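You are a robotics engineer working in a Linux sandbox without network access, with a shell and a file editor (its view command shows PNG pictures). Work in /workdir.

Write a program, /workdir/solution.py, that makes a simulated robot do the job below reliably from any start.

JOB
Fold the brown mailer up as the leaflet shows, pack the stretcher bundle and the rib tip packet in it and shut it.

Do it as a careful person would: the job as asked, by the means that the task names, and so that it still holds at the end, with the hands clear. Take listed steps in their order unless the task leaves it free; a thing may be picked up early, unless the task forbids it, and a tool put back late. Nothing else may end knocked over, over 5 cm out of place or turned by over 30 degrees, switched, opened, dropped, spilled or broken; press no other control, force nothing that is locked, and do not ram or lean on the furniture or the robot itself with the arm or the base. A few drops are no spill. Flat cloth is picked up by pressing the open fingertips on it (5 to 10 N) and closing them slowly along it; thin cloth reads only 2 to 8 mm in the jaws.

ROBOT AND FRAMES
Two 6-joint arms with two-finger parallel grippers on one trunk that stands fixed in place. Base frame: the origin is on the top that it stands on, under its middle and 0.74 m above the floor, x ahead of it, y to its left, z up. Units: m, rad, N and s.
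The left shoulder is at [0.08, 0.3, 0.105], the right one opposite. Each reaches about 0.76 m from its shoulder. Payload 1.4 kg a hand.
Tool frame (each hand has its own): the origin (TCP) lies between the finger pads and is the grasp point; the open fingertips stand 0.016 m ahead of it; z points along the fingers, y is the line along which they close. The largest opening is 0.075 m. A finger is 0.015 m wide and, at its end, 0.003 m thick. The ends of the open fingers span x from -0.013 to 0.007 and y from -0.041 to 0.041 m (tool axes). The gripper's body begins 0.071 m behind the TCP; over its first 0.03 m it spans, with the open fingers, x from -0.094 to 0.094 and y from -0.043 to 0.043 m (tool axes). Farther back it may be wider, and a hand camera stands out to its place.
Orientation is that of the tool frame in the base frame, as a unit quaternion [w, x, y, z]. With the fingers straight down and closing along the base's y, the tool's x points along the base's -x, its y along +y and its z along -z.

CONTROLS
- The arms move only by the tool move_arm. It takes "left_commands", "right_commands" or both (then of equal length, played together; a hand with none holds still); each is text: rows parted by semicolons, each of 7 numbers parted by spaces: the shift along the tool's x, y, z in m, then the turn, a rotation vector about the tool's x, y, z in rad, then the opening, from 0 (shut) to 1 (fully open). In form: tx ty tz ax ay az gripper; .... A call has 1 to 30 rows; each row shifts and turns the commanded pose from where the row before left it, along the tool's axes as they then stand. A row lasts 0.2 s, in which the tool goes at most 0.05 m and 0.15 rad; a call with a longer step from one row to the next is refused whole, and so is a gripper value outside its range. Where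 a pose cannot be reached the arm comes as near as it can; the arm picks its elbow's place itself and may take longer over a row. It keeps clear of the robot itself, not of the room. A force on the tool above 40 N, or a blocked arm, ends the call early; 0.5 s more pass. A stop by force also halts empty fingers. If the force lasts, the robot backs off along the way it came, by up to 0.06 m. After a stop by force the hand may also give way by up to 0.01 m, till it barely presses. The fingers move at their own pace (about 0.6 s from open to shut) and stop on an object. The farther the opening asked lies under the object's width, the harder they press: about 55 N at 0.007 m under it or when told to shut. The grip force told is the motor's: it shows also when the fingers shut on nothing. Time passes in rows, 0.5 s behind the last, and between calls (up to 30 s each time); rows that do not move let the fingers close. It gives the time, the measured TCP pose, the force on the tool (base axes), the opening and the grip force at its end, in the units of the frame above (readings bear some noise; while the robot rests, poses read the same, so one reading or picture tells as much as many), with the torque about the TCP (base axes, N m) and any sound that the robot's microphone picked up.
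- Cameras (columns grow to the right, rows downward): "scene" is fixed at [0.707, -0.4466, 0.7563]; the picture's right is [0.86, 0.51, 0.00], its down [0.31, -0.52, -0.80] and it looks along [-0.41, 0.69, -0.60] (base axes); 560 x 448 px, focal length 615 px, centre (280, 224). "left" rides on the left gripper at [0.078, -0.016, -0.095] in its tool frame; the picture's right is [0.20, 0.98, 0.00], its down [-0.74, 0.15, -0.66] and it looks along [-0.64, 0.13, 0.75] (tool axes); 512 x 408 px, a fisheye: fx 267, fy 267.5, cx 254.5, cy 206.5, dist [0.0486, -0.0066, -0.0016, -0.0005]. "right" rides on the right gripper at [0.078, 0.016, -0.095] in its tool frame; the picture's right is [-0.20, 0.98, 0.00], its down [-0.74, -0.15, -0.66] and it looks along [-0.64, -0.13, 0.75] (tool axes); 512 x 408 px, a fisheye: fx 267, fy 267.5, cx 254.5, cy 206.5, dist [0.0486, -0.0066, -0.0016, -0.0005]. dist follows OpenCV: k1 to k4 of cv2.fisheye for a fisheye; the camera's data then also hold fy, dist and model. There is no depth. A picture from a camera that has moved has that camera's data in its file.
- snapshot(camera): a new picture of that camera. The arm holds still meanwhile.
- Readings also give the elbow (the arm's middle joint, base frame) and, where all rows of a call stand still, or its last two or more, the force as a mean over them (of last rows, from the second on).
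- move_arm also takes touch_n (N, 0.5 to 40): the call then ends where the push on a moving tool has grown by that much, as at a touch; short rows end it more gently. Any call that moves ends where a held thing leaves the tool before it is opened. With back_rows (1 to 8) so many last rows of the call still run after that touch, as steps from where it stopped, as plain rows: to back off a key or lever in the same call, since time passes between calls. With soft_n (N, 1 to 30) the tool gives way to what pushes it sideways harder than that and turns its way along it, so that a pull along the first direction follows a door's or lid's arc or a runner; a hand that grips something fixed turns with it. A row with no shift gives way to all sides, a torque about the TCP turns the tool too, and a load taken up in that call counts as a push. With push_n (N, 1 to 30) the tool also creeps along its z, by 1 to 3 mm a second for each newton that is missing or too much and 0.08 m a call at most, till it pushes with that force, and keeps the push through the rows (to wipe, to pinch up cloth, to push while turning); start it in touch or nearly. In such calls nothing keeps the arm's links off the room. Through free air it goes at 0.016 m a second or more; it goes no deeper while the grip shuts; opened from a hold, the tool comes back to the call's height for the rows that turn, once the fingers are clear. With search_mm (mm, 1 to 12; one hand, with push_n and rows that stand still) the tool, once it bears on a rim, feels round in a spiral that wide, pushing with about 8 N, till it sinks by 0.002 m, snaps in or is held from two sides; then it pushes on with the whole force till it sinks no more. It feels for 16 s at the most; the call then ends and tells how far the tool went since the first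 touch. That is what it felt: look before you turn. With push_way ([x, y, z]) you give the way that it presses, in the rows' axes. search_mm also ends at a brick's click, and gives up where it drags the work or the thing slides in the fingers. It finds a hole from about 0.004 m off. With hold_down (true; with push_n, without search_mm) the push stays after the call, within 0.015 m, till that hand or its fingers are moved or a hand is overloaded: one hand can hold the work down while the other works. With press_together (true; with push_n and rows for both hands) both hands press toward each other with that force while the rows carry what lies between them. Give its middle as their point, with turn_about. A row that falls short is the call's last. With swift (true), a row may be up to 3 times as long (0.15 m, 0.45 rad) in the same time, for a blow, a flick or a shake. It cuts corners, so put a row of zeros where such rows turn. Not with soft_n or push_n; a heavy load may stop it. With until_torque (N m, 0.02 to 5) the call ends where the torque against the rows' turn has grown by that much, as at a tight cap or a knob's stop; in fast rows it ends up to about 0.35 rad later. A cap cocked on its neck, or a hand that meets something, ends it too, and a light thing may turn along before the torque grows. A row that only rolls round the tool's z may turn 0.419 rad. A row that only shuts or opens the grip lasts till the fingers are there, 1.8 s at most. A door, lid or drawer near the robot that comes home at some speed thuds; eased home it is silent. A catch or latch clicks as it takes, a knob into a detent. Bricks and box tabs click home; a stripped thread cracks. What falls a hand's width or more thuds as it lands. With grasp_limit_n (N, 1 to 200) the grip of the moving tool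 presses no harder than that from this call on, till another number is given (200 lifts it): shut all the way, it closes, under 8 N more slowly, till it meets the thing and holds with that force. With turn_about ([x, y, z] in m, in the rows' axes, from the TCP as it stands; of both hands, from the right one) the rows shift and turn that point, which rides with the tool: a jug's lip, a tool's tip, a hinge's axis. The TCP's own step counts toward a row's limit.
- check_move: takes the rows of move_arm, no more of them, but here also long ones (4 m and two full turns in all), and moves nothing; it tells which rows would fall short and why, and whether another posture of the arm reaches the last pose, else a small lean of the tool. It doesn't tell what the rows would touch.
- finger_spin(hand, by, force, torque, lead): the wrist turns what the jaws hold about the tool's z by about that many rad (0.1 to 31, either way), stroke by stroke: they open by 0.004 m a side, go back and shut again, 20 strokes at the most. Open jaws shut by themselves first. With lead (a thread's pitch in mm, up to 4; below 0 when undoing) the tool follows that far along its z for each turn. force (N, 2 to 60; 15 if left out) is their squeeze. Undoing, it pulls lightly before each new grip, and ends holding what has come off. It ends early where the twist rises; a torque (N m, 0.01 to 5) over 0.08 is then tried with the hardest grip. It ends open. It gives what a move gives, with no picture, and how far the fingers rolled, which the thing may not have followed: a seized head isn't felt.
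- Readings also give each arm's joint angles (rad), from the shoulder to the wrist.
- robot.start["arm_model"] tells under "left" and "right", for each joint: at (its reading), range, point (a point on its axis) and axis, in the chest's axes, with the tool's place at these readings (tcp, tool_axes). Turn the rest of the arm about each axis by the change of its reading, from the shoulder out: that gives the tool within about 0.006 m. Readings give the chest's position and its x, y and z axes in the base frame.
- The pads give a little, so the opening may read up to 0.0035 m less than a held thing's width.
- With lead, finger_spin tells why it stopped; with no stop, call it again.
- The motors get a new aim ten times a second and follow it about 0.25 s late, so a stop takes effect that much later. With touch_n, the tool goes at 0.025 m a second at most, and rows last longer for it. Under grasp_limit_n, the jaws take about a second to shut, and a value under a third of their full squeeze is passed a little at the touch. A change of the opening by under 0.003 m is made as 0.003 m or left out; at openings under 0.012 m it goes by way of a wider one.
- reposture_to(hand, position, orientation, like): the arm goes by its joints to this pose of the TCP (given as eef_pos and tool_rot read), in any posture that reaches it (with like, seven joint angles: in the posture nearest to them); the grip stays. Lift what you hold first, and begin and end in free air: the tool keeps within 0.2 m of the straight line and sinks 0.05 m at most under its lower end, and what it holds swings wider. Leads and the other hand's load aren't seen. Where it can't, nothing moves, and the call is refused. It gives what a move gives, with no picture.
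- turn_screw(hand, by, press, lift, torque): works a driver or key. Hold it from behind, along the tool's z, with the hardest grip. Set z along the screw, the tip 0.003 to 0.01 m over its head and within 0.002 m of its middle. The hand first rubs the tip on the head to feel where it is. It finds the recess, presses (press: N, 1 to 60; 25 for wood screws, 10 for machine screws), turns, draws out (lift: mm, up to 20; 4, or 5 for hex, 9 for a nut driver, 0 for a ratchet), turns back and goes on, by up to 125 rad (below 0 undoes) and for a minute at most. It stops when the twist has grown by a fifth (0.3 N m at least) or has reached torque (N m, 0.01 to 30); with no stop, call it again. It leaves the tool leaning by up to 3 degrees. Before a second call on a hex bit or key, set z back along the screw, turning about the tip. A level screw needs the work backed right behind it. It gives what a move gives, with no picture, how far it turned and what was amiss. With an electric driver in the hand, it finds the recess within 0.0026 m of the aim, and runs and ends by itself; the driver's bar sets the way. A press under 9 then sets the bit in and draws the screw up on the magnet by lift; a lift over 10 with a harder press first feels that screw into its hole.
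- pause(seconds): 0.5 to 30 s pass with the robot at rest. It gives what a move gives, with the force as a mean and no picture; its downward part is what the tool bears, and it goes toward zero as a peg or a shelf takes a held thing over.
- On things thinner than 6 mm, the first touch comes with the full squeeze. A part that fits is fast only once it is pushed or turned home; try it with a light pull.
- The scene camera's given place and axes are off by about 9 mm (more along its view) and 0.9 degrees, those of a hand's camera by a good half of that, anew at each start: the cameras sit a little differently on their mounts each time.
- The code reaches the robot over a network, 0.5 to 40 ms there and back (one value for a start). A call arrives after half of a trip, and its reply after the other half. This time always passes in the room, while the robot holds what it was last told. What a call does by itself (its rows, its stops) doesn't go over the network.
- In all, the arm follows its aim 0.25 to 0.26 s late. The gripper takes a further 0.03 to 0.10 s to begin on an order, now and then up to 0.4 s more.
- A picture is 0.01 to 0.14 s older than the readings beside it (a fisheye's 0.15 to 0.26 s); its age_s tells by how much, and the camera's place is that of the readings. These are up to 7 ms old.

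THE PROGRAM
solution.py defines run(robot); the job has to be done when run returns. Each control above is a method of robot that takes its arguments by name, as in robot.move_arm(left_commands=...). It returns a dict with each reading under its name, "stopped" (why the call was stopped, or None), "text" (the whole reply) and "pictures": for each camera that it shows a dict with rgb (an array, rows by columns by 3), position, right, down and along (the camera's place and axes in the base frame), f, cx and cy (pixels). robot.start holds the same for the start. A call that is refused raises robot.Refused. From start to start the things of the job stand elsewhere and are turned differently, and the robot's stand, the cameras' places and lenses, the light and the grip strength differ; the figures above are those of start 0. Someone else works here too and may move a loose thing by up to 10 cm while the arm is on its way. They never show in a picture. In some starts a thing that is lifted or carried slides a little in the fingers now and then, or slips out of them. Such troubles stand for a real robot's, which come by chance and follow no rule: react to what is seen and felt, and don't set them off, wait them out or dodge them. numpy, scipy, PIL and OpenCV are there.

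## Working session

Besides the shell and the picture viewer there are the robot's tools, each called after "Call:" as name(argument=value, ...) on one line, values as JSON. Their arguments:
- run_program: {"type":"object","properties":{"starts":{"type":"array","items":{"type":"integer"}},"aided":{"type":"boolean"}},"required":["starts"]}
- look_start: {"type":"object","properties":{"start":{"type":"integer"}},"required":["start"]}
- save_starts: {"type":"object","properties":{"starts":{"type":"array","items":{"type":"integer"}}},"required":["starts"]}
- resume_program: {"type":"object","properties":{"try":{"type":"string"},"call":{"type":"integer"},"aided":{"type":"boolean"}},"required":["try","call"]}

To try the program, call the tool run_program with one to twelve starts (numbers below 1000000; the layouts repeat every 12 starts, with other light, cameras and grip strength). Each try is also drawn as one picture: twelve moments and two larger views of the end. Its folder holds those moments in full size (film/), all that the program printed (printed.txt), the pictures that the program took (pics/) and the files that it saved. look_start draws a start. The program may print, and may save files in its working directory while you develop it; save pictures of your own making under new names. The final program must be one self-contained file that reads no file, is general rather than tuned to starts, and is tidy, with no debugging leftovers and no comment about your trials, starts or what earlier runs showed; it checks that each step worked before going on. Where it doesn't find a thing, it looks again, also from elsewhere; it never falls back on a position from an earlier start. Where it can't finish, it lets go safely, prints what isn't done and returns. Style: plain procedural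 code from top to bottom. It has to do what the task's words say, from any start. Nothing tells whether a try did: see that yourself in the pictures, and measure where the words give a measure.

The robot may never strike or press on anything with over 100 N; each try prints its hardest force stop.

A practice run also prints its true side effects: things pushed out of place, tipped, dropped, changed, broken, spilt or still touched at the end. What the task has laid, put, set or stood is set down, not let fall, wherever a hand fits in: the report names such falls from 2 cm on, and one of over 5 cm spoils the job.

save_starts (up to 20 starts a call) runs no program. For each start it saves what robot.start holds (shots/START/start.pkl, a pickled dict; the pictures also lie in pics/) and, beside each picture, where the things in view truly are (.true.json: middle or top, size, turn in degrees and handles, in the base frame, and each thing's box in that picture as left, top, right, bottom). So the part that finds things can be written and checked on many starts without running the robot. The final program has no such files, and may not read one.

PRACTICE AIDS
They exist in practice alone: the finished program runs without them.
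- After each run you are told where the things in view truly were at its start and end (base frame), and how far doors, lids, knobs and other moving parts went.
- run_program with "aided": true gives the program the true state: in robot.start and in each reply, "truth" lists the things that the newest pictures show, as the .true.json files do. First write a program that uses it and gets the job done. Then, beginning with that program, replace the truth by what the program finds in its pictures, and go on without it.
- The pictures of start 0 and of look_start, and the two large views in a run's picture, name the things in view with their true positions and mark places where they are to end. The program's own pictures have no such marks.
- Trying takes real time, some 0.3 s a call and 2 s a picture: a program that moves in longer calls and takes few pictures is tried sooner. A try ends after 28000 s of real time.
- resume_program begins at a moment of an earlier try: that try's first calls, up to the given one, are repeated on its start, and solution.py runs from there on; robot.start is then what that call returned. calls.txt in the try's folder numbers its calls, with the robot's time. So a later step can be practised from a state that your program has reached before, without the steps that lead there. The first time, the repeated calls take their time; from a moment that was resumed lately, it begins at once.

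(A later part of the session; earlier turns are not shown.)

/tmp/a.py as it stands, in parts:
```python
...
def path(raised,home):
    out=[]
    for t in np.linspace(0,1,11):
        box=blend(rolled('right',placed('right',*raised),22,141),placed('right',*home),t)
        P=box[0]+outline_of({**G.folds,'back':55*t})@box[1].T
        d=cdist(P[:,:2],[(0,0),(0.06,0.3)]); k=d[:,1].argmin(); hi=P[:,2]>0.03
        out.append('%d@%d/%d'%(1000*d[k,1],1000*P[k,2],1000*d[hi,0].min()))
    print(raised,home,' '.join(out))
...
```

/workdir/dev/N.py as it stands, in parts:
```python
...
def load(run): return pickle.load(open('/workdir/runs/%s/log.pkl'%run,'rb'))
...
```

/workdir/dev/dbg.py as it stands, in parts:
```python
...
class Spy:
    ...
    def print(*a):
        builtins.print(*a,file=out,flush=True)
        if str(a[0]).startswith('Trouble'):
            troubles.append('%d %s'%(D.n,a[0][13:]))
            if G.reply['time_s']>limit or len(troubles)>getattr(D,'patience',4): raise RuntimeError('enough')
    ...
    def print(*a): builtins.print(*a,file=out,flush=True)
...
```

```bash
cd /workdir; cat src/80_lid.py src/85_steps.py src/90_run.py; cat dev/dbg.py dev/x0.py dev/release.py
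```

```text
# ---------------------------------------------------------------- the lid

def on_lid(h, grip=None, press=0.0):
    """The aim that pinches the upright lid across its flat wing."""
    return on_box(h, (-54, -62, 116), pointing(90, 42, 180), grip, -press * Z, tip=TIP)


def by_front_finger(h, point, opening, R, push=ZERO):
    """The aim that puts the fingertip nearer to the front wall at a point (mm)."""
    return on_box(h, point, R, opening / 75, push, tip=TIP + np.sign(R[0, 1]) * opening / 2000 * Y)


def tuck_way(h):
    """One finger pushes the tuck flap over; not far, since its spring is to hold the lid shut.

    The lid gives way to the push, so the finger goes ahead by a lead (mm)."""
    aims = []
    for angle, opening, lead in ((-30, 45, 0), (0, 45, 1), (25, 55, 8), (50, 66, 13), (75, 70, 10), (96, 70, 3),
                                 *((angle, 70, 0) for angle in range(104, 145, 8))):
        out, ahead = V(sind(angle), 0, cosd(angle)), V(cosd(angle), 0, -sind(angle))
        push = np.interp(angle, (0, 25, 75), (0, 5, 4)) * ahead
        aims.append(by_front_finger(h, V(lead - 54, -35, 169.5) + 42 * out, opening, pointing(90, 52, 0), push))
    return aims


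def tuck_angle(h, p, R):
    """How far the front fingertip of a tool pose has pushed the tuck flap over, with the lid upright."""
    c, B = G.box
    x, _, z = B.T @ (p + R @ (TIP + np.sign(B[:, 0] @ R[:, 1]) * width(h) / 2 * Y) - c) - V(-0.054, 0, 0.1695)
    print('   tuck angle %.0f r %.0f' % (deg(np.arctan2(x, z)) + 3, 1000 * np.hypot(x, z)))  # dbg
    return deg(np.arctan2(x, z)) + 3 if np.hypot(x, z) > 0.033 else 0


def wing_way(h):
    """The same for a wing, which is then pinched flat against the lid."""
    aims = []
    for angle, opening, lead in ((-28, 40, 0), (0, 40, 2), (25, 50, 10), (50, 60, 14), (75, 66, 13), (100, 62, 6),
                                 (120, 50, 0), (140, 35, 0), (160, 19, 0), (175, 0, 0)):
        out, ahead = V(sind(angle), -cosd(angle), 0), V(cosd(angle), sind(angle), 0)
        push = 12 * spring(max(angle, 0)) * ahead * [angle < 130, 1, 1]
        aims.append(by_front_finger(h, V(lead - 54, -89.4, 114) + 41 * out - 3 * ahead, opening, pointing(90, 42, 180), push))
    return aims


def lid_point(lid, y, reach):
    """A point on the lid's outside, `reach` mm from its hinge."""
    return V(-54, y, 64.5) + Ry(rad(lid)) @ V(-1.5, 0, reach)


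def astride(h, lid, opening, tilt, push):
    """The aim with the rear fingertip on the lid's outside and the other one beyond the tuck flap's crease."""
    R = Ry(rad(tilt)) @ pointing(90, 47, 0)
    return on_box(h, lid_point(lid, -15, 63), R, opening / 75, -push * Z, tip=TIP - np.sign(R[0, 1]) * opening / 2000 * Y)


def lid_place(h, heading, y=0.0):
    return placed(h, min(0.27, G.edge - 0.055), y, heading)


def fold_tuck(h):
    g = OTHER[h]
    work = [(g, holding(g)), (g, on_lid(g)), (g, backed(on_lid(g), 0.085)), *((h, aim) for aim in tuck_way(h)[::4])]
    set_down_at(g, find_place(lid_place(h, -15), work))
    take(g, lambda: on_lid(g, 0.45), distance=0.085)
    G.holder = g
    go(g, on_lid(g, press=8))
    st('lid held', g)
    swing(h, shifted(tuck_way(h)[0], 0.055 * Z))
    sight(h)
    way = tuck_way(h)
    go(h, way[0], step=0.02)
    go(h, *way[1:4], step=0.01)
    st('tuck', h)
    folded = follow(h, way[4:], lambda p, R: tuck_angle(h, p, R) > 112)
    go(h, *(aim._replace(force=ZERO) for aim in (way[6], way[4], way[3], way[2], backed(way[2], 0.02))), step=0.015)
    G.folds['tuck'] = 60
    park(h)
    leave(g, 0.085)
    if not folded:
        raise Failed('the finger did not get round with the tuck flap')
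    expect({'tuck': 60})


def fold_wing(h):
    g = OTHER[h]
    work = [(g, holding(g)), (h, beside(h, wing_way(h)[0], 45, 5)), *((h, aim) for aim in wing_way(h)[::3])]
    hold_at(g, find_place(lid_place(h, 20), work))
    swing(h, beside(h, wing_way(h)[0], 45, 5))
    sight(h)
    way = wing_way(h)
    go(h, way[0], step=0.02)
    st('behind', h)
    go(h, *way[1:7], step=0.01)
    st('wing', h)
    go(h, *way[7:], step=0.006)
    st('flat', h)
    pinched = width(h)
    go(h, *(aim._replace(force=aim.force / 4) for aim in way[-2:3:-1]), beside(h, way[4]._replace(force=ZERO), 45, 5), step=0.015)
    G.folds[h + ' wing'] = 89
    park(h)
    if not 0.005 < pinched < 0.012:
        raise Failed('the fingers have missed the wing')
    expect({h + ' wing': 89})


def on_tuck(h, lid, tuck, opening, radius=43, lead=0):
    """The aim with one fingertip on the tuck flap and the other one behind the lid; with a lead it pushes the lid too."""
    L, R = Ry(rad(lid)), Ry(rad(lid + tuck))
    point = lid_point(lid, -15, 105) + (1.5 + lead) * L @ X + R @ V(-2, 0, radius)
    push = np.interp(tuck, (65, 110), (0, 3)) * R @ X + (lead > 0) * L @ V(1 + spring(lid) / 0.063, 0, -1.5)
    return by_front_finger(h, point, opening, Ry(rad(lid - 31)) @ pointing(90, 47, 0), push)


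def lowering(h, lids):
    """The tuck flap goes ever deeper between the fingers as the lid comes down, which keeps the mailer on the table."""
    return [on_tuck(h, lid, np.interp(lid, (5, 52), (92, 112)), 52 if lid < 40 else 49, lead=6) for lid in lids]


def lid_angle(h, p, R):
    """How far round the lid's hinge the rear fingertip of a tool pose is."""
    c, B = G.box
    x, _, z = B.T @ (p + R @ (TIP - np.sign(B[:, 0] @ R[:, 1]) * width(h) / 2 * Y) - c) - V(-0.054, 0, 0.0645)
    print('   lid angle %.0f r %.0f' % (deg(np.arctan2(x, z)) + 1.5, 1000 * np.hypot(x, z)))  # dbg
    return deg(np.arctan2(x, z)) + 1.5


def lower_lid(h):
    """Take lid and tuck flap between the fingertips, bend the flap in and bring its end down behind the front wall."""
    swing(h, shifted(on_tuck(h, G.folds['lid'], 50, 60, 47), 0.03 * Z))
    sight(h, 'tuck')
    lids = np.linspace(G.folds['lid'], np.clip(G.folds['lid'], 4, 34), 4)
    go(h, *(on_tuck(h, *step) for step in zip(lids, (50, 65, 80, 92), (60, 60, 60, 56), (47, 47, 46, 44))), step=0.008)
    st('arc', h)
    follow(h, lowering(h, np.arange(lids[-1] + 4, 45, 6)))
    box = G.box
    G.folds.update(lid=42, tuck=110)
    if not observe('lid', 'tuck') or gap_between(box, G.box)[0] < 0.012:
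        G.box = box
    if not follow(h, lowering(h, (46, 52, 58, 62, 65, 65, 65)), lambda p, R: lid_angle(h, p, R) > 67):
        raise Failed('the lid did not come down')


def shut_lid(h):
    g = OTHER[h]
    if G.folds['lid'] < 65:
        work = [(g, holding(g)), (h, on_tuck(h, 0, 50, 60)), (h, *lowering(h, [65])), (h, astride(h, 91, 70, 0, 0))]
        set_down_at(g, find_place(lid_place(h, -2, 0.035), work))
        lower_lid(h)
        way = [astride(h, 70, 49, 29, 5), astride(h, 72, 50, 20, 6)]
    else:
        swing(h, shifted(astride(h, 60, 70, 0, 0), 0.03 * Z))
        way = []
    way += [astride(h, *step) for step in ((74, 58, 10, 6), (78, 66, 0, 7), (85, 70, 0, 8), (91, 70, 0, 9), (91, 70, 0, 12))]
    follow(h, way, lambda p, R: lid_angle(h, p, R) > 99)
    go(h, *(astride(h, lid, 70, 0, 0) for lid in (88, 70, 45)), shifted(astride(h, 45, 70, 0, 0), 0.08 * Z), step=0.012)
    G.folds.update(lid=20, tuck=60)         # the way home has to pass a lid that sprang open, too
    park(h)
    G.reply = G.robot.pause(seconds=3)
    G.folds.update(lid=90, tuck=90)
    find_mailer('lid')
    if G.folds['lid'] < 74:
        G.folds['tuck'] = 60
        raise Failed('the lid does not stay shut')


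# ---------------------------------------------------------------- the job

def let_go():
    """Put back what is carried, release the mailer and park both hands."""
    for h in sorted(SIDE, key=lambda h: h == G.holder):
        try:
            G.aim[h] = Aim(*tool(h))
            if G.carried and G.carried[0] == h and is_held(*G.carried[:2]):
                swing(h, shifted(G.carried[2], 0.085 * Z), 0.09)
                go(h, G.carried[2], step=0.015)
                set_grip(h, (width(h) + 0.02) / 0.075)
            if np.linalg.norm(G.aim[h].p - parked(h).p) > 0.03:
                leave(h)
            anchor(h, parked(h))
        except (Failed, G.robot.Refused) as trouble:
            print('The %s hand could not draw back: %s' % (h, trouble))
    G.holder = G.carried = None


def find_mailer(*names):
    """Find the mailer and some of its folds with the scene camera, or else with the hands' cameras."""
    found = observe(*names)
    for (x, heading), h in itertools.product(((0.3, 100), (0.38, 120)), SIDE):
        if not found:
            swing(h, shifted(Aim(*for_hand(h, V(x, -0.3, 0.14), downward(heading, 25)), 1.0), G.box[0] * Y))
            found = locate(h, names, False)
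            park(h)
    if not found:
        raise Failed('the mailer is nowhere to be seen')


def steps():
    """The steps in the leaflet's order: what each is for, its function and argument, and the folds that it moves."""
    h, g = G.first, OTHER[G.first]
    found = [('the front wall', fold_front, (), ['front']), ('the back wall', fold_back, (), ['back'])]
    for k in (h, g):
        found += [('the %s ears' % k, fold_ears, [k], ['back', k + ' front ear', k + ' back ear']),
                  ('the %s flap' % k, lift_flap, [k], [k + ' front ear', k + ' back ear', k + ' outer']),
                  ('the %s side wall' % k, lock_side, [k], ['back', k + ' outer', k + ' top', k + ' inner'])]
    found += [('the ' + name, pack, [name], []) for name in GOODS]
    found += [('the tuck flap', fold_tuck, [h], ['tuck'])]
    found += [('the %s wing' % k, fold_wing, [k], [k + ' wing']) for k in (g, h)]
    return found + [('the lid', shut_lid, [h], ['lid', 'tuck'])]


def attempt(what, step, arguments, names):
    for left in range(3, -1, -1):
        try:
            return step(*arguments)
        except (Failed, G.robot.Refused) as trouble:
            print('Trouble with %s: %s.' % (what, trouble))
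            st('FAILED', *SIDE)
            if not left:
                raise
        let_go()
        find_mailer(*names)


def run(robot):
    undone = ['the mailer']
    try:
        wake(robot)
        calibrate()
        find_goods()
        undone = [step[0] for step in steps()]
        for step in steps():
            attempt(*step)
            undone.pop(0)
        print('The mailer is folded, packed and shut.')
    except (Failed, robot.Refused) as trouble:
        print('Stopped, since %s. Not done: %s.' % (trouble, ', '.join(undone)))
        let_go()
# ---- practice wrapper (never in the final program)
import pickle, traceback
D=SimpleNamespace(shown={},n=0,truth={},log=[],shots=[])
SHORT={'front':'fw','back':'bw','lid':'l','tuck':'lt','front ear':'fe','back ear':'be','outer':'ow','top':'wt','inner':'iw','wing':'lw'}
LONG={'front':'front wall','back':'back wall','lid':'lid','tuck':'tuck flap','front ear':'front ear','back ear':'back ear','outer':'outer wall','top':'wall top','inner':'inner wall','wing':'lid wing'}
def tname(k):
    s,_,r=k.partition(' ')
    return 'brown mailer '+(OTHER[s]+' '+LONG[r] if s in SIDE else LONG.get(k,''))
def sname(k):
    s,_,r=k.partition(' '); return s[0].upper()+SHORT[r] if s in SIDE else SHORT[k]
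def note(r):
    for t in r.get('truth') or []: D.truth[t['name']]=dict(t,n=D.n)
def strip(r): return {k:v for k,v in r.items() if k not in('pictures',)}
class Spy:
    def __init__(s,r): s.r=r; s.start=r.start; s.Refused=r.Refused; note(r.start)
    def __getattr__(s,name):
        def f(**k):
            D.n+=1; r=getattr(s.r,name)(**k); note(r)
            if name=='snapshot':
                c=k['camera']; D.shots.append(dict(n=D.n,name=c,camera=r['pictures'][c],truth=dict(D.truth),state=state(),tag=getattr(D,'tag',''),obs=getattr(D,'obs',None)))
            else:
                D.log.append(dict(n=D.n,name=name,r=strip(r),command=dict(getattr(G,'command',{})),truth=dict(D.truth)))
                for kk,v in r.items():
                    if v and ('reach' in kk or kk=='stopped' or 'sound' in kk or 'heard' in kk): print('  !',D.n,kk,str(v)[:160])
            return r
        return f
def state(): return pickle.loads(pickle.dumps({k:(strip(v) if k=='reply' else {h:tuple(a) for h,a in v.items()} if k=='aim' else None if k=='carried' else v) for k,v in G.__dict__.items() if k!='robot'}))
def true_box():
    m=D.truth['brown mailer']; R=Rz(rad(m['yaw']-90)); A=[];B=[]
    for k in ('front','back','lid','tuck','left outer','right outer','left top','right top','left inner','right inner'):
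        t=D.truth.get(tname(k))
        if t and t.get('n')==m.get('n'): A.append(t['axis']); B.append(PANELS[k].axis)
    if m['tilt']>0 and len(A)>1 and np.linalg.matrix_rank(np.array(B))>1: R=Rotation.align_vectors(A,B)[0].as_matrix()
    p=V(*m['centre'])-R@V(0,0,0.0015)+getattr(G,'dbg_shift',0)
    if m['centre'][2]<0.0025: p[2]=0
    return p,R
def true_folds(): return {k:D.truth[tname(k)]['now'] for k in PANELS if k!='bottom' and tname(k) in D.truth}
def use_truth(): G.box=true_box(); G.folds=true_folds()
def st(tag='',*hands):
    s='%d %s'%(D.n,tag)
    if D.truth:
        c,B=true_box(); s+=' box %d,%d,%d th %.0f'%(*(1000*c).round(),heading_of(B))+(' pitch %.0f roll %.0f'%(-deg(B[2,0]),deg(B[2,1])) if B[2,2]<0.9998 else '')+' |'
        s+=' '.join('%s=%.0f%s'%(sname(k),a,'?'*(D.truth[tname(k)].get('n',0)<D.n)) for k,a in true_folds().items() if abs(a)>1.5 and (tag.startswith('==') or tag=='FAILED' or abs(a-D.shown.get(k,0))>1.5))
        D.shown.update({k:a for k,a in true_folds().items() if abs(a-D.shown.get(k,0))>1.5})
    for h in hands:
        p,R=tool(h); c,B=G.box or (ZERO,np.eye(3)); a=G.aim[h]
        s+=' | %s tip %s err %s %.0fdeg w%.1f'%(h[0],(B.T@(p+R@TIP-c)*1000).round().astype(int),(B.T@(p-a.p)*1000).round().astype(int),deg(np.linalg.norm(turn_of(R@a.R.T))),1000*width(h))
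    print(s)
def chk():
    c,B=true_box(); print('   est err mm',((G.box[0]-c)*1000).round(1),'deg',deg(turn_of(G.box[1]@B.T)).round(1))
def dbg_good(name,h,hold,way,pose):
    print(name,h,hold,way,(1000*(pose[0]-D.truth[name]['centre']-G.dbg_shift)).round(1) if name in D.truth else '')
def info():
    G.dbg_shift=0
    if D.truth: chk(); G.dbg_shift=(G.box[0]-true_box()[0])*[1,1,0]
    print('edge',round(G.edge,3),G.first,G.parking,[deg(G.offset[h]).round(1).tolist() for h in SIDE])
def save(tag):
    pickle.dump(dict(state(),n=D.n,truth=D.truth),open('s%d.pkl'%D.n,'wb')); st('== '+tag+' done t=%.0f'%G.reply['time_s'])
def practice(robot,first=0,last=99,resume=None,extra=[],limit=1500):
    global print
    import builtins
    out=open('log.txt','w'); troubles=[]
    def print(*a):
        builtins.print(*a,file=out,flush=True)
        if str(a[0]).startswith('Trouble'):
            troubles.append('%d %s'%(D.n,a[0][13:]))
            if G.reply['time_s']>limit or len(troubles)>getattr(D,'patience',4): raise RuntimeError('enough')
    robot=Spy(robot); D.live=True; end='all done'
    try:
        if resume:
            if '*' in resume:
                import glob
                resume=[f[14:-4] for f in sorted(glob.glob('/workdir/runs/%s.pkl'%resume)) for r in [pickle.load(open(f,'rb'))['reply']] if abs(r['time_s']-robot.start['time_s'])<0.3 and np.allclose(r['left_eef_pos']+r['right_eef_pos'],list(robot.start['left_eef_pos'])+list(robot.start['right_eef_pos']),atol=2e-3)][-1]; print('resume',resume)
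            s=pickle.load(open('/workdir/runs/%s.pkl'%resume,'rb')); D.n=s.pop('n'); D.truth={**s.pop('truth'),**D.truth}; G.__dict__.update(s); G.robot=robot
            G.aim={h:Aim(*a) for h,a in G.aim.items()}; G.parking=s.get('parking',dict(left=50,right=50))
        else:
            D.tag='start'; wake(robot); calibrate(); info(); find_goods(); save('start')
        for k,step in list(enumerate(steps()))[first:last]:
            D.tag=step[0]; attempt(*step); save('%d %s'%(k,step[0]))
        for step in extra: D.tag=step.__name__; step(); save(D.tag)
    except Exception as e: print(traceback.format_exc()[-500:]); st('FAILED','left','right'); end='FAILED in %s: %r'%(D.tag,e)
    finally: builtins.print(end,D.n,troubles); pickle.dump(dict(log=D.log,shots=D.shots),open('log.pkl','wb'))

_locate=locate
def locate(camera,names,tilted):
    """vision, compared with the truth"""
    D.obs=(camera,names,tilted); before=G.box
    f=_locate(camera,names,tilted); D.obs=None
    if not getattr(D,'live',False): return f
    s='   %d %s'%(D.n,camera[0].upper())+(' %d/%d m%.2f'%(f.support,f.traced,f.missing) if f else ' NOT FOUND '+' '.join('%d/%d m%.2f'%(f.support,f.traced,f.missing) for f in D.tries))
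    if f: s+=' moved %.0f'%(1000*np.linalg.norm(G.box[0]-before[0]))
    if f and D.truth:
        c,B=true_box(); F=true_folds()
        s+=' err %s %.1f '%(((G.box[0]-c)*1000).round().astype(int),deg(turn_of(G.box[1]@B.T))[2])+' '.join('%s%+.0f'%(sname(n),G.folds[n]-v) for n,v in F.items() if abs(G.folds[n]-v)>(3 if n in names else 9))
    if f and camera in SIDE: s+=' dq %s'%deg(f.offset).round(1)
    print(s); return f
def rewind(robot,run,call):
    """the state right after a call in the middle of a step"""
    L=pickle.load(open('/workdir/runs/%s/log.pkl'%run,'rb')); s=[s for s in L['shots'] if s['n']<=call][-1]
    G.__dict__.update(s['state']); G.aim={h:Aim(*a) for h,a in G.aim.items()}; G.parking=s['state'].get('parking',dict(left=50,right=50))
    if s['obs']:
        class Still:
            def snapshot(self,camera): return dict(pictures={camera:s['camera']})
        G.robot=Still(); f=_locate(*s['obs'])
        if f and s['name'] in SIDE: G.offset[s['name']]=G.offset[s['name']]+f.offset
    e=[e for e in L['log'] if e['n']<=call][-1]; G.reply=e['r']; G.command=dict(e['command']); G.robot=robot; D.n=call; D.truth={**e['truth'],**D.truth}
    for h in SIDE:
        if np.linalg.norm(G.command[h][0]-s['state']['command'][h][0])>1e-4: G.aim[h]=Aim(*tool(h))
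def trial(robot,run,call,*jobs):
    global print
    import builtins
    out=open('log.txt','w')
    def print(*a): builtins.print(*a,file=out,flush=True)
    robot=Spy(robot); rewind(robot,run,call); D.live=True; D.tag='trial'
    try:
        for job in jobs: job()
    except Exception as e: print(traceback.format_exc()[-500:]); st('FAILED','left','right')
    finally: pickle.dump(dict(log=D.log,shots=D.shots),open('log.pkl','wb'))
def linger():
    G.reply=G.robot.pause(seconds=30); look('scene')
def run(robot): practice(robot,extra=[linger])
D.patience=2
"""final build: src without the practice lines"""
import glob,re,subprocess
parts=[]
for f in sorted(glob.glob('/workdir/src/[1-9]*.py')):
    lines=[l for l in open(f).read().split('\n') if not re.match(r"\s*st\(",l) and not l.endswith('# dbg')]
    parts.append('\n'.join(lines).strip('\n'))
s='\n\n\n'.join(parts)+'\n'
assert not re.search(r"\bD\.|dbg|\bst\(|\bsave\(",s)
open('/workdir/solution.py','w').write(s); compile(s,'s','exec'); print(len(s.split('\n')),'lines')
```

```bash
cd /workdir; grep -n "== 7" runs/087_start169/log.txt; awk '/== 7/{f=1} f' runs/087_start169/log.txt | cut -c1-220 | head -90
```

```text
136:248 == 7 the right side wall done t=617 box 215,-26,0 th -4 |fw=89? bw=89? Lfe=90? Lbe=90? Low=90 Lwt=83 Liw=96? Rfe=90 Rbe=90 Row=90 Rwt=82 Riw=98
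248 == 7 the right side wall done t=617 box 215,-26,0 th -4 |fw=89? bw=89? Lfe=90? Lbe=90? Low=90 Lwt=83 Liw=96? Rfe=90 Rbe=90 Row=90 Rwt=82 Riw=98
   place [-20. -30.   0.] 5 -125
   250 R 213/302 m0.01 moved 1 err [ 0 -1  0] 0.9  dq [ 0.   0.1  0.1 -0.3 -0.4 -0.5]
251 before pinch box 215,-26,0 th -4 | | r tip [ 57 -42  37] err [1 1 5] 1deg w37.1
   254 S 242/295 m0.02 moved 6 err [ 0 -1  0] -0.6 
   258 S 298/367 m0.02 moved 0 err [0 0 0] -0.4 
rib tip packet right (10, 0) 1 [-1.9  1.8 -0.5]
264 down box 220,-28,0 th 21 | | r tip [ -6 186  31] err [-6  1 28] 2deg w74.9
   270 S 291/382 m0.02 moved 7 err [ 1 -3  0] 0.4 
reach [0.048 0.232 0.022] [0.016 0.192 0.012]
rib tip packet left (20, 0) -1 [ 0.6  0.4 -0.5]
274 down box 218,-31,0 th 24 | | l tip [  3 180  23] err [ -8 -18  20] 11deg w74.9
   281 S 321/392 m0.02 moved 4 err [ 1 -3  0] -0.1 
reach [0.057 0.227 0.022] [0.023 0.186 0.012]
rib tip packet right (10, 0) 1 [ 1.7  3.3 -0.5]
285 down box 218,-31,0 th 24 | | r tip [ 24 193  31] err [-2  3 28] 2deg w74.9
   291 S 323/391 m0.02 moved 0 err [ 1 -3  0] -0.1 
reach [0.06  0.235 0.022] [0.026 0.194 0.012]
rib tip packet right (10, 0) 1 [-2.8  3.2 -0.5]
295 down box 218,-31,0 th 24 | | r tip [ 20 193  31] err [-2  0 28] 1deg w74.9
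   301 S 318/389 m0.02 moved 0 err [ 1 -3  0] -0.1 
reach [0.058 0.236 0.022] [0.025 0.195 0.012]
rib tip packet right (10, 0) 1 [-5.2  4.3 -0.5]
305 down box 218,-31,0 th 24 | | r tip [ 19 196  31] err [-1  3 29] 2deg w74.9
   311 S 319/385 m0.02 moved 1 err [ 2 -3  0] 0.1 
reach [0.06  0.236 0.022] [0.026 0.195 0.012]
Trouble with the rib tip packet: the rib tip packet could not be laid in the mailer.
311 FAILED box 217,-31,0 th 24 |fw=90? bw=89? Lfe=90? Lbe=90? Low=90? Lwt=83? Liw=96? Rfe=90? Rbe=90 Row=90 Rwt=82 Riw=98 | l tip [248 493 116] err [1 0 1] 1deg w74.9 | r tip [-177 -449  113] err [-1  0 -2] 1deg w74.9
   314 S 320/387 m0.02 moved 0 err [ 2 -3  0] 0.1 
   place [ 10. -90.   0.] 19 -99
   316 R 181/213 m0.02 moved 6 err [-2  1  0] 1.3  dq [-0.2 -0.1 -0.1 -0.  -0.1  0.5]
317 before pinch box 217,-31,0 th 24 | | r tip [ 57 -43  37] err [2 0 5] 1deg w37.8
   320 S 251/296 m0.01 moved 0 err [ 3 -3 -2] 0.7 
   325 S 309/384 m0.02 moved 1 err [ 2 -2  0] -0.3 
rib tip packet right (20, 0) 1 [-4.9  5.9 -0.5]
329 down box 250,-87,0 th 35 | | r tip [ 63 252  32] err [ 4 -2 29] 2deg w74.5
   335 S 307/386 m0.02 moved 0 err [ 2 -2  0] -0.3 
reach [0.104 0.294 0.022] [0.066 0.252 0.012]
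rib tip packet right (20, 0) 1 [-6.5  4.6 -0.5]
339 down box 250,-87,0 th 35 | | r tip [ 61 251  31] err [ 3 -5 29] 1deg w74.5
   345 S 303/388 m0.02 moved 0 err [ 2 -2  0] -0.3 
reach [0.104 0.294 0.022] [0.066 0.252 0.012]
rib tip packet right (20, 0) 1 [-6.3  6.  -0.5]
349 down box 250,-87,0 th 35 | | r tip [ 61 252  31] err [ 5 -5 29] 2deg w74.5
   355 S 305/383 m0.02 moved 0 err [ 2 -2  0] -0.2 
reach [0.104 0.294 0.022] [0.066 0.252 0.012]
rib tip packet right (20, 0) 1 [-3.5  6.  -0.5]
359 down box 250,-87,0 th 35 | | r tip [ 64 252  31] err [ 3 -2 28] 2deg w74.5
   365 S 305/383 m0.02 moved 0 err [ 2 -2  0] -0.3 
reach [0.104 0.294 0.022] [0.066 0.253 0.012]
rib tip packet right (20, 0) 1 [-3.4  7.  -0.5]
369 down box 250,-87,0 th 35 | | r tip [ 62 255  30] err [ 0  4 28] 2deg w74.5
   375 S 304/385 m0.02 moved 0 err [ 2 -2  0] -0.3 
reach [0.104 0.294 0.022] [0.067 0.252 0.012]
Trouble with the rib tip packet: the rib tip packet could not be laid in the mailer.
step[0]; attempt(*step); save('%d %s'%(k,step[0]))
                   ~~~~~~~^^^^^^^
  File "solution.py", line 1947, in attempt
    print('Trouble with %s: %s.' % (what, trouble))
    ~~~~~^^^^^^^^^^^^^^^^^^^^^^^^^^^^^^^^^^^^^^^^^^
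  File "solution.py", line 2019, in print
    if G.reply['time_s']>limit or len(troubles)>getattr(D,'patience',4): raise RuntimeError('enough')
                                                                         ^^^^^^^^^^^^^^^^^^^^^^^^^^^^
RuntimeError: enough

375 FAILED box 250,-87,0 th 35 |fw=90? bw=89 Lfe=90? Lbe=90? Low=90? Lwt=83? Liw=96? Rfe=90? Rbe=90 Row=90 Rwt=82 Riw=98 | l tip [338 504 115] err [1 0 0] 0deg w74.9 | r tip [-248 -348  112] err [ 3 -3 -3] 1deg w74.9
```

```bash
cd /workdir; cat dev/c6.py; for i in 168 170 171 172 173 174 175 176 177 178 179; do echo $i $(grep "linger done" runs/087_start$i/log.txt | cut -c1-220); done; cat dev/N.py dev/c1.py
```

```text
import sys,re
for run in sys.argv[1:]:
    t=open('/workdir/runs/%s/log.txt'%run).read(); t=t[t.rfind('== 12'):] if '== 12' in t else t
    x0=None; print(run[-3:],end=' ')
    for l in t.split('\n'):
        m=re.match(r'\d+ (arc|follow \[(.*?)\]) box (\d+),(-?\d+),(-?\d+).*?th (-?\d+)(.*?)\|(.*?)\|.*?err \[(.*?)\]',l)
        if m:
            x0=x0 or int(m[3]); e=m[9].split(); x=[round(float(v)) for v in m[2].split()] if m[2] else [0,0,0]
            print('%sf%d,%d e%s,%s b%+d%s %s'%('| ARC '*(m[1]=='arc') or '| ',x[0],x[2],e[0],e[2],int(m[3])-x0,' P'+m[7].split()[1] if m[7].strip() else '',m[8].strip().replace('=','')),end=' ')
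        m=re.match(r' +lid angle (-?\d+) r (\d+)',l)
        if m: print('a%s/%s'%(m[1],m[2]),end=' ')
        m=re.match(r'\d+ == 13.* (l=\S+ lt=\S+)',l)
        if m: print('END',m[1])
        if l.startswith('Trouble'): print('\n   ',l[:80])
    print()
168 347 == linger done t=843 box 260,32,0 th -3 |fw=89? bw=91? l=91? lt=88? Lfe=90? Lbe=90? Low=90 Lwt=81 Liw=98 Llw=89 Rfe=90? Rbe=90? Row=90? Rwt=82? Riw=98? Rlw=89?
170 352 == linger done t=838 box 277,25,0 th 2 |fw=89? bw=91? l=91? lt=88? Lfe=90? Lbe=90? Low=90 Lwt=84 Liw=96 Llw=90 Rfe=90? Rbe=90? Row=90? Rwt=82? Riw=97? Rlw=89?
171 412 == linger done t=952 box 273,27,0 th -1 |fw=89? bw=91? l=91? lt=88? Lfe=90 Lbe=90? Low=90 Lwt=81 Liw=98 Llw=89 Rfe=90? Rbe=90? Row=90? Rwt=82? Riw=97? Rlw=89?
172 363 == linger done t=871 box 286,41,0 th -2 |fw=89? bw=91? l=90? lt=90? Lfe=90? Lbe=90? Low=90 Lwt=81 Liw=98 Llw=89 Rfe=90? Rbe=90? Row=90? Rwt=85? Riw=94? Rlw=89?
173 377 == linger done t=891 box 250,31,0 th -2 |fw=89? bw=91? l=91? lt=88? Lfe=90 Lbe=90? Low=90 Lwt=84 Liw=95 Llw=89 Rfe=90? Rbe=90? Row=90? Rwt=82? Riw=98? Rlw=89?
174 356 == linger done t=863 box 281,27,0 th 3 |fw=89? bw=91? l=91? lt=88? Lfe=90? Lbe=90? Low=90 Lwt=86 Liw=94 Llw=89 Rfe=90? Rbe=90? Row=90? Rwt=82 Riw=98? Rlw=89?
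175 408 == linger done t=935 box 281,22,0 th -1 |fw=89? bw=91? l=91? lt=88? Lfe=90? Lbe=90? Low=90 Lwt=81 Liw=98 Llw=89 Rfe=90? Rbe=90? Row=90? Rwt=81? Riw=98? Rlw=89?
176 373 == linger done t=873 box 269,27,0 th -4 |fw=89? bw=91? l=91? lt=88? Lfe=90? Lbe=90? Low=90 Lwt=82 Liw=97 Llw=89 Rfe=90? Rbe=90? Row=90? Rwt=81? Riw=98? Rlw=91?
177 397 == linger done t=937 box 273,25,0 th -2 |fw=89? bw=91? l=91? lt=88? Lfe=90? Lbe=90? Low=90 Lwt=82 Liw=97 Llw=89 Rfe=90? Rbe=90? Row=90? Rwt=82 Riw=97? Rlw=89?
178 381 == linger done t=957 box 266,114,0 th 8 |fw=89 bw=91 l=91 lt=88 Lfe=90 Lbe=90 Low=90 Lwt=82 Liw=98 Llw=89 Rfe=90? Rbe=90? Row=90? Rwt=83? Riw=96? Rlw=89?
179 357 == linger done t=845 box 285,28,0 th -1 |fw=89? bw=91? l=91? lt=88? Lfe=90? Lbe=90? Low=90 Lwt=82 Liw=97 Llw=89 Rfe=90? Rbe=90? Row=90? Rwt=82? Riw=97? Rlw=89?
import glob,json,pickle
for _f in sorted(glob.glob('/workdir/src/[1-8]*.py'))+['/workdir/dev/dbg.py']: exec(compile(open(_f).read(),_f,'exec'))
def load(run): return pickle.load(open('/workdir/runs/%s/log.pkl'%run,'rb'))
G.goods={}
def restore(s):
    G.__dict__.update(s['state']); G.aim={h:Aim(*a) for h,a in G.aim.items()}; D.truth=s['truth']; n=s['name']
    if n=='scene': return view_of(s['camera'],G.scene)
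    (p,R),(sh,t)=tool(n),G.mount[n]; return view_of(s['camera'],(p+R@sh,R@t))
def overlay(view,box,folds,scale=1,col=(255,0,255),im=None):
    if im is None: im=cv2.resize(view.camera['rgb'],None,fx=scale,fy=scale,interpolation=cv2.INTER_CUBIC)
    for k,(p,R) in panel_poses(box,folds).items():
        o=PANELS[k].outline; pts=np.vstack([np.linspace(a,b,12) for a,b in zip(o,np.roll(o,-1,0))])
        uv=(project(view,np.column_stack([pts,np.full(len(pts),CARD/2)])@R.T+p)+0.5)*scale-0.5
        for a,b in zip(uv[:-1],uv[1:]):
            if max(np.abs(a).max(),np.abs(b).max())<700*scale: cv2.line(im,tuple((a*16).astype(int)),tuple((b*16).astype(int)),col,1,cv2.LINE_AA,4)
    return im
def sheet(ims,cols,path='/workdir/pics/m.png',size=None):
    H,W=size or ims[0].shape[:2]; ims=[cv2.resize(i,(W,H),interpolation=cv2.INTER_AREA) for i in ims]
    ims=ims+[ims[0]*0+255]*(-len(ims)%cols); cv2.imwrite(path,np.vstack([np.hstack(ims[i:i+cols]) for i in range(0,len(ims),cols)])[...,::-1])
import sys; sys.path.insert(0,'/workdir/dev')
from N import *
L=load(sys.argv[1]); ns=[int(a) for a in sys.argv[2:]]
ims=[s['camera']['rgb'] for s in L['shots'] if ns[0]<=s['n']<=ns[1]]
print([(s['n'],s['name']) for s in L['shots'] if ns[0]<=s['n']<=ns[1]])
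sheet(ims,3,size=(408,510))
```

```bash
cd /workdir; python3 dev/c1.py 087_start169 255 280; ls runs/087_start169 runs/087_start169/film; python3 - <<'E'
import sys; sys.path.insert(0,'dev')
from N import *
L=load('087_start169')
for s in L['shots']:
    if s['n'] in (1,2,3,4,5,6) or 255<=s['n']<=285:
        print(s['n'],s['name'],[(k,np.round(t['centre'],3).tolist(),t.get('yaw'),t.get('size')) for k,t in s['truth'].items() if 'mailer' not in k])
E
```

```text
[(258, 'scene'), (260, 'right'), (262, 'right'), (268, 'right'), (270, 'scene'), (272, 'left'), (278, 'left')]
runs/087_start169:
calls.txt
film
film.png
log.pkl
log.txt
pics
printed.txt
s101.pkl
s136.pkl
s154.pkl
s165.pkl
s196.pkl
s215.pkl
s226.pkl
s248.pkl
s49.pkl
solution.py

runs/087_start169/film:
00_0s.png
01_88s.png
02_127s.png
03_245s.png
04_358s.png
05_461s.png
06_536s.png
07_617s.png
08_683s.png
09_767s.png
10_819s.png
11_854s.png
3 scene [('stretcher bundle', [0.059, 0.146, 0.018], -179.0, [0.144, 0.022, 0.018]), ('rib tip packet', [0.202, 0.144, 0.019], 92.0, [0.07, 0.045, 0.019]), ('goods board', [0.104, 0.146, 0.005], 89.0, [0.11, 0.27, 0.009])]
258 scene [('stretcher bundle', [0.059, 0.146, 0.018], -179.0, [0.144, 0.022, 0.018]), ('rib tip packet', [0.172, 0.149, 0.019], 94.0, [0.07, 0.045, 0.019]), ('goods board', [0.104, 0.146, 0.005], 89.0, [0.11, 0.27, 0.009]), ('square blue handle', [0.065, 0.685, 0.037], 90.0, [0.03, 0.03, 0.056]), ('peg board', [0.0, 0.655, 0.02], 90.0, [0.125, 0.2, 0.039]), ('red rosette', [0.065, 0.625, 0.021], 90.0, [0.038, 0.038, 0.003]), ('buffer spring', [0.0, 0.625, 0.022], 90.0, [0.012, 0.012, 0.026])]
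260 right [('stretcher bundle', [0.059, 0.146, 0.018], -179.0, [0.144, 0.022, 0.018]), ('rib tip packet', [0.172, 0.149, 0.019], 94.0, [0.07, 0.045, 0.019]), ('goods board', [0.104, 0.146, 0.005], 89.0, [0.11, 0.27, 0.009]), ('square blue handle', [0.065, 0.685, 0.037], 90.0, [0.03, 0.03, 0.056]), ('peg board', [0.0, 0.655, 0.02], 90.0, [0.125, 0.2, 0.039]), ('red rosette', [0.065, 0.625, 0.021], 90.0, [0.038, 0.038, 0.003]), ('buffer spring', [0.0, 0.625, 0.022], 90.0, [0.012, 0.012, 0.026])]
262 right [('stretcher bundle', [0.059, 0.146, 0.018], -179.0, [0.144, 0.022, 0.018]), ('rib tip packet', [0.172, 0.149, 0.019], 94.0, [0.07, 0.045, 0.019]), ('goods board', [0.104, 0.146, 0.005], 89.0, [0.11, 0.27, 0.009]), ('square blue handle', [0.065, 0.685, 0.037], 90.0, [0.03, 0.03, 0.056]), ('peg board', [0.0, 0.655, 0.02], 90.0, [0.125, 0.2, 0.039]), ('red rosette', [0.065, 0.625, 0.021], 90.0, [0.038, 0.038, 0.003]), ('buffer spring', [0.0, 0.625, 0.022], 90.0, [0.012, 0.012, 0.026])]
268 right [('stretcher bundle', [0.059, 0.146, 0.018], -179.0, [0.144, 0.022, 0.018]), ('rib tip packet', [0.172, 0.149, 0.019], 94.0, [0.07, 0.045, 0.019]), ('goods board', [0.104, 0.146, 0.005], 89.0, [0.11, 0.27, 0.009]), ('square blue handle', [0.065, 0.685, 0.037], 90.0, [0.03, 0.03, 0.056]), ('peg board', [0.0, 0.655, 0.02], 90.0, [0.125, 0.2, 0.039]), ('red rosette', [0.065, 0.625, 0.021], 90.0, [0.038, 0.038, 0.003]), ('buffer spring', [0.0, 0.625, 0.022], 90.0, [0.012, 0.012, 0.026])]
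270 scene [('stretcher bundle', [0.059, 0.146, 0.018], -179.0, [0.144, 0.022, 0.018]), ('rib tip packet', [0.172, 0.149, 0.019], 94.0, [0.07, 0.045, 0.019]), ('goods board', [0.104, 0.146, 0.005], 89.0, [0.11, 0.27, 0.009]), ('square blue handle', [0.065, 0.685, 0.037], 90.0, [0.03, 0.03, 0.056]), ('peg board', [0.0, 0.655, 0.02], 90.0, [0.125, 0.2, 0.039]), ('red rosette', [0.065, 0.625, 0.021], 90.0, [0.038, 0.038, 0.003]), ('buffer spring', [0.0, 0.625, 0.022], 90.0, [0.012, 0.012, 0.026])]
272 left [('stretcher bundle', [0.059, 0.146, 0.018], -179.0, [0.144, 0.022, 0.018]), ('rib tip packet', [0.172, 0.149, 0.019], 94.0, [0.07, 0.045, 0.019]), ('goods board', [0.104, 0.146, 0.005], 89.0, [0.11, 0.27, 0.009]), ('square blue handle', [0.065, 0.685, 0.037], 90.0, [0.03, 0.03, 0.056]), ('peg board', [0.0, 0.655, 0.02], 90.0, [0.125, 0.2, 0.039]), ('red rosette', [0.065, 0.625, 0.021], 90.0, [0.038, 0.038, 0.003]), ('buffer spring', [0.0, 0.625, 0.022], 90.0, [0.012, 0.012, 0.026])]
278 left [('stretcher bundle', [0.06, 0.152, 0.018], -175.0, [0.144, 0.022, 0.018]), ('rib tip packet', [0.169, 0.149, 0.019], 92.0, [0.07, 0.045, 0.019]), ('goods board', [0.104, 0.146, 0.005], 89.0, [0.11, 0.27, 0.009]), ('square blue handle', [0.065, 0.685, 0.037], 90.0, [0.03, 0.03, 0.056]), ('peg board', [0.0, 0.655, 0.02], 90.0, [0.125, 0.2, 0.039]), ('red rosette', [0.065, 0.625, 0.021], 90.0, [0.038, 0.038, 0.003]), ('buffer spring', [0.0, 0.625, 0.022], 90.0, [0.012, 0.012, 0.026])]
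281 scene [('stretcher bundle', [0.06, 0.152, 0.018], -175.0, [0.144, 0.022, 0.018]), ('rib tip packet', [0.169, 0.149, 0.019], 92.0, [0.07, 0.045, 0.019]), ('goods board', [0.104, 0.146, 0.005], 89.0, [0.11, 0.27, 0.009]), ('square blue handle', [0.065, 0.685, 0.037], 90.0, [0.03, 0.03, 0.056]), ('peg board', [0.0, 0.655, 0.02], 90.0, [0.125, 0.2, 0.039]), ('red rosette', [0.065, 0.625, 0.021], 90.0, [0.038, 0.038, 0.003]), ('buffer spring', [0.0, 0.625, 0.022], 90.0, [0.012, 0.012, 0.026])]
283 right [('stretcher bundle', [0.06, 0.152, 0.018], -175.0, [0.144, 0.022, 0.018]), ('rib tip packet', [0.169, 0.149, 0.019], 92.0, [0.07, 0.045, 0.019]), ('goods board', [0.104, 0.146, 0.005], 89.0, [0.11, 0.27, 0.009]), ('square blue handle', [0.065, 0.685, 0.037], 90.0, [0.03, 0.03, 0.056]), ('peg board', [0.0, 0.655, 0.02], 90.0, [0.125, 0.2, 0.039]), ('red rosette', [0.065, 0.625, 0.021], 90.0, [0.038, 0.038, 0.003]), ('buffer spring', [0.0, 0.625, 0.022], 90.0, [0.012, 0.012, 0.026])]
```

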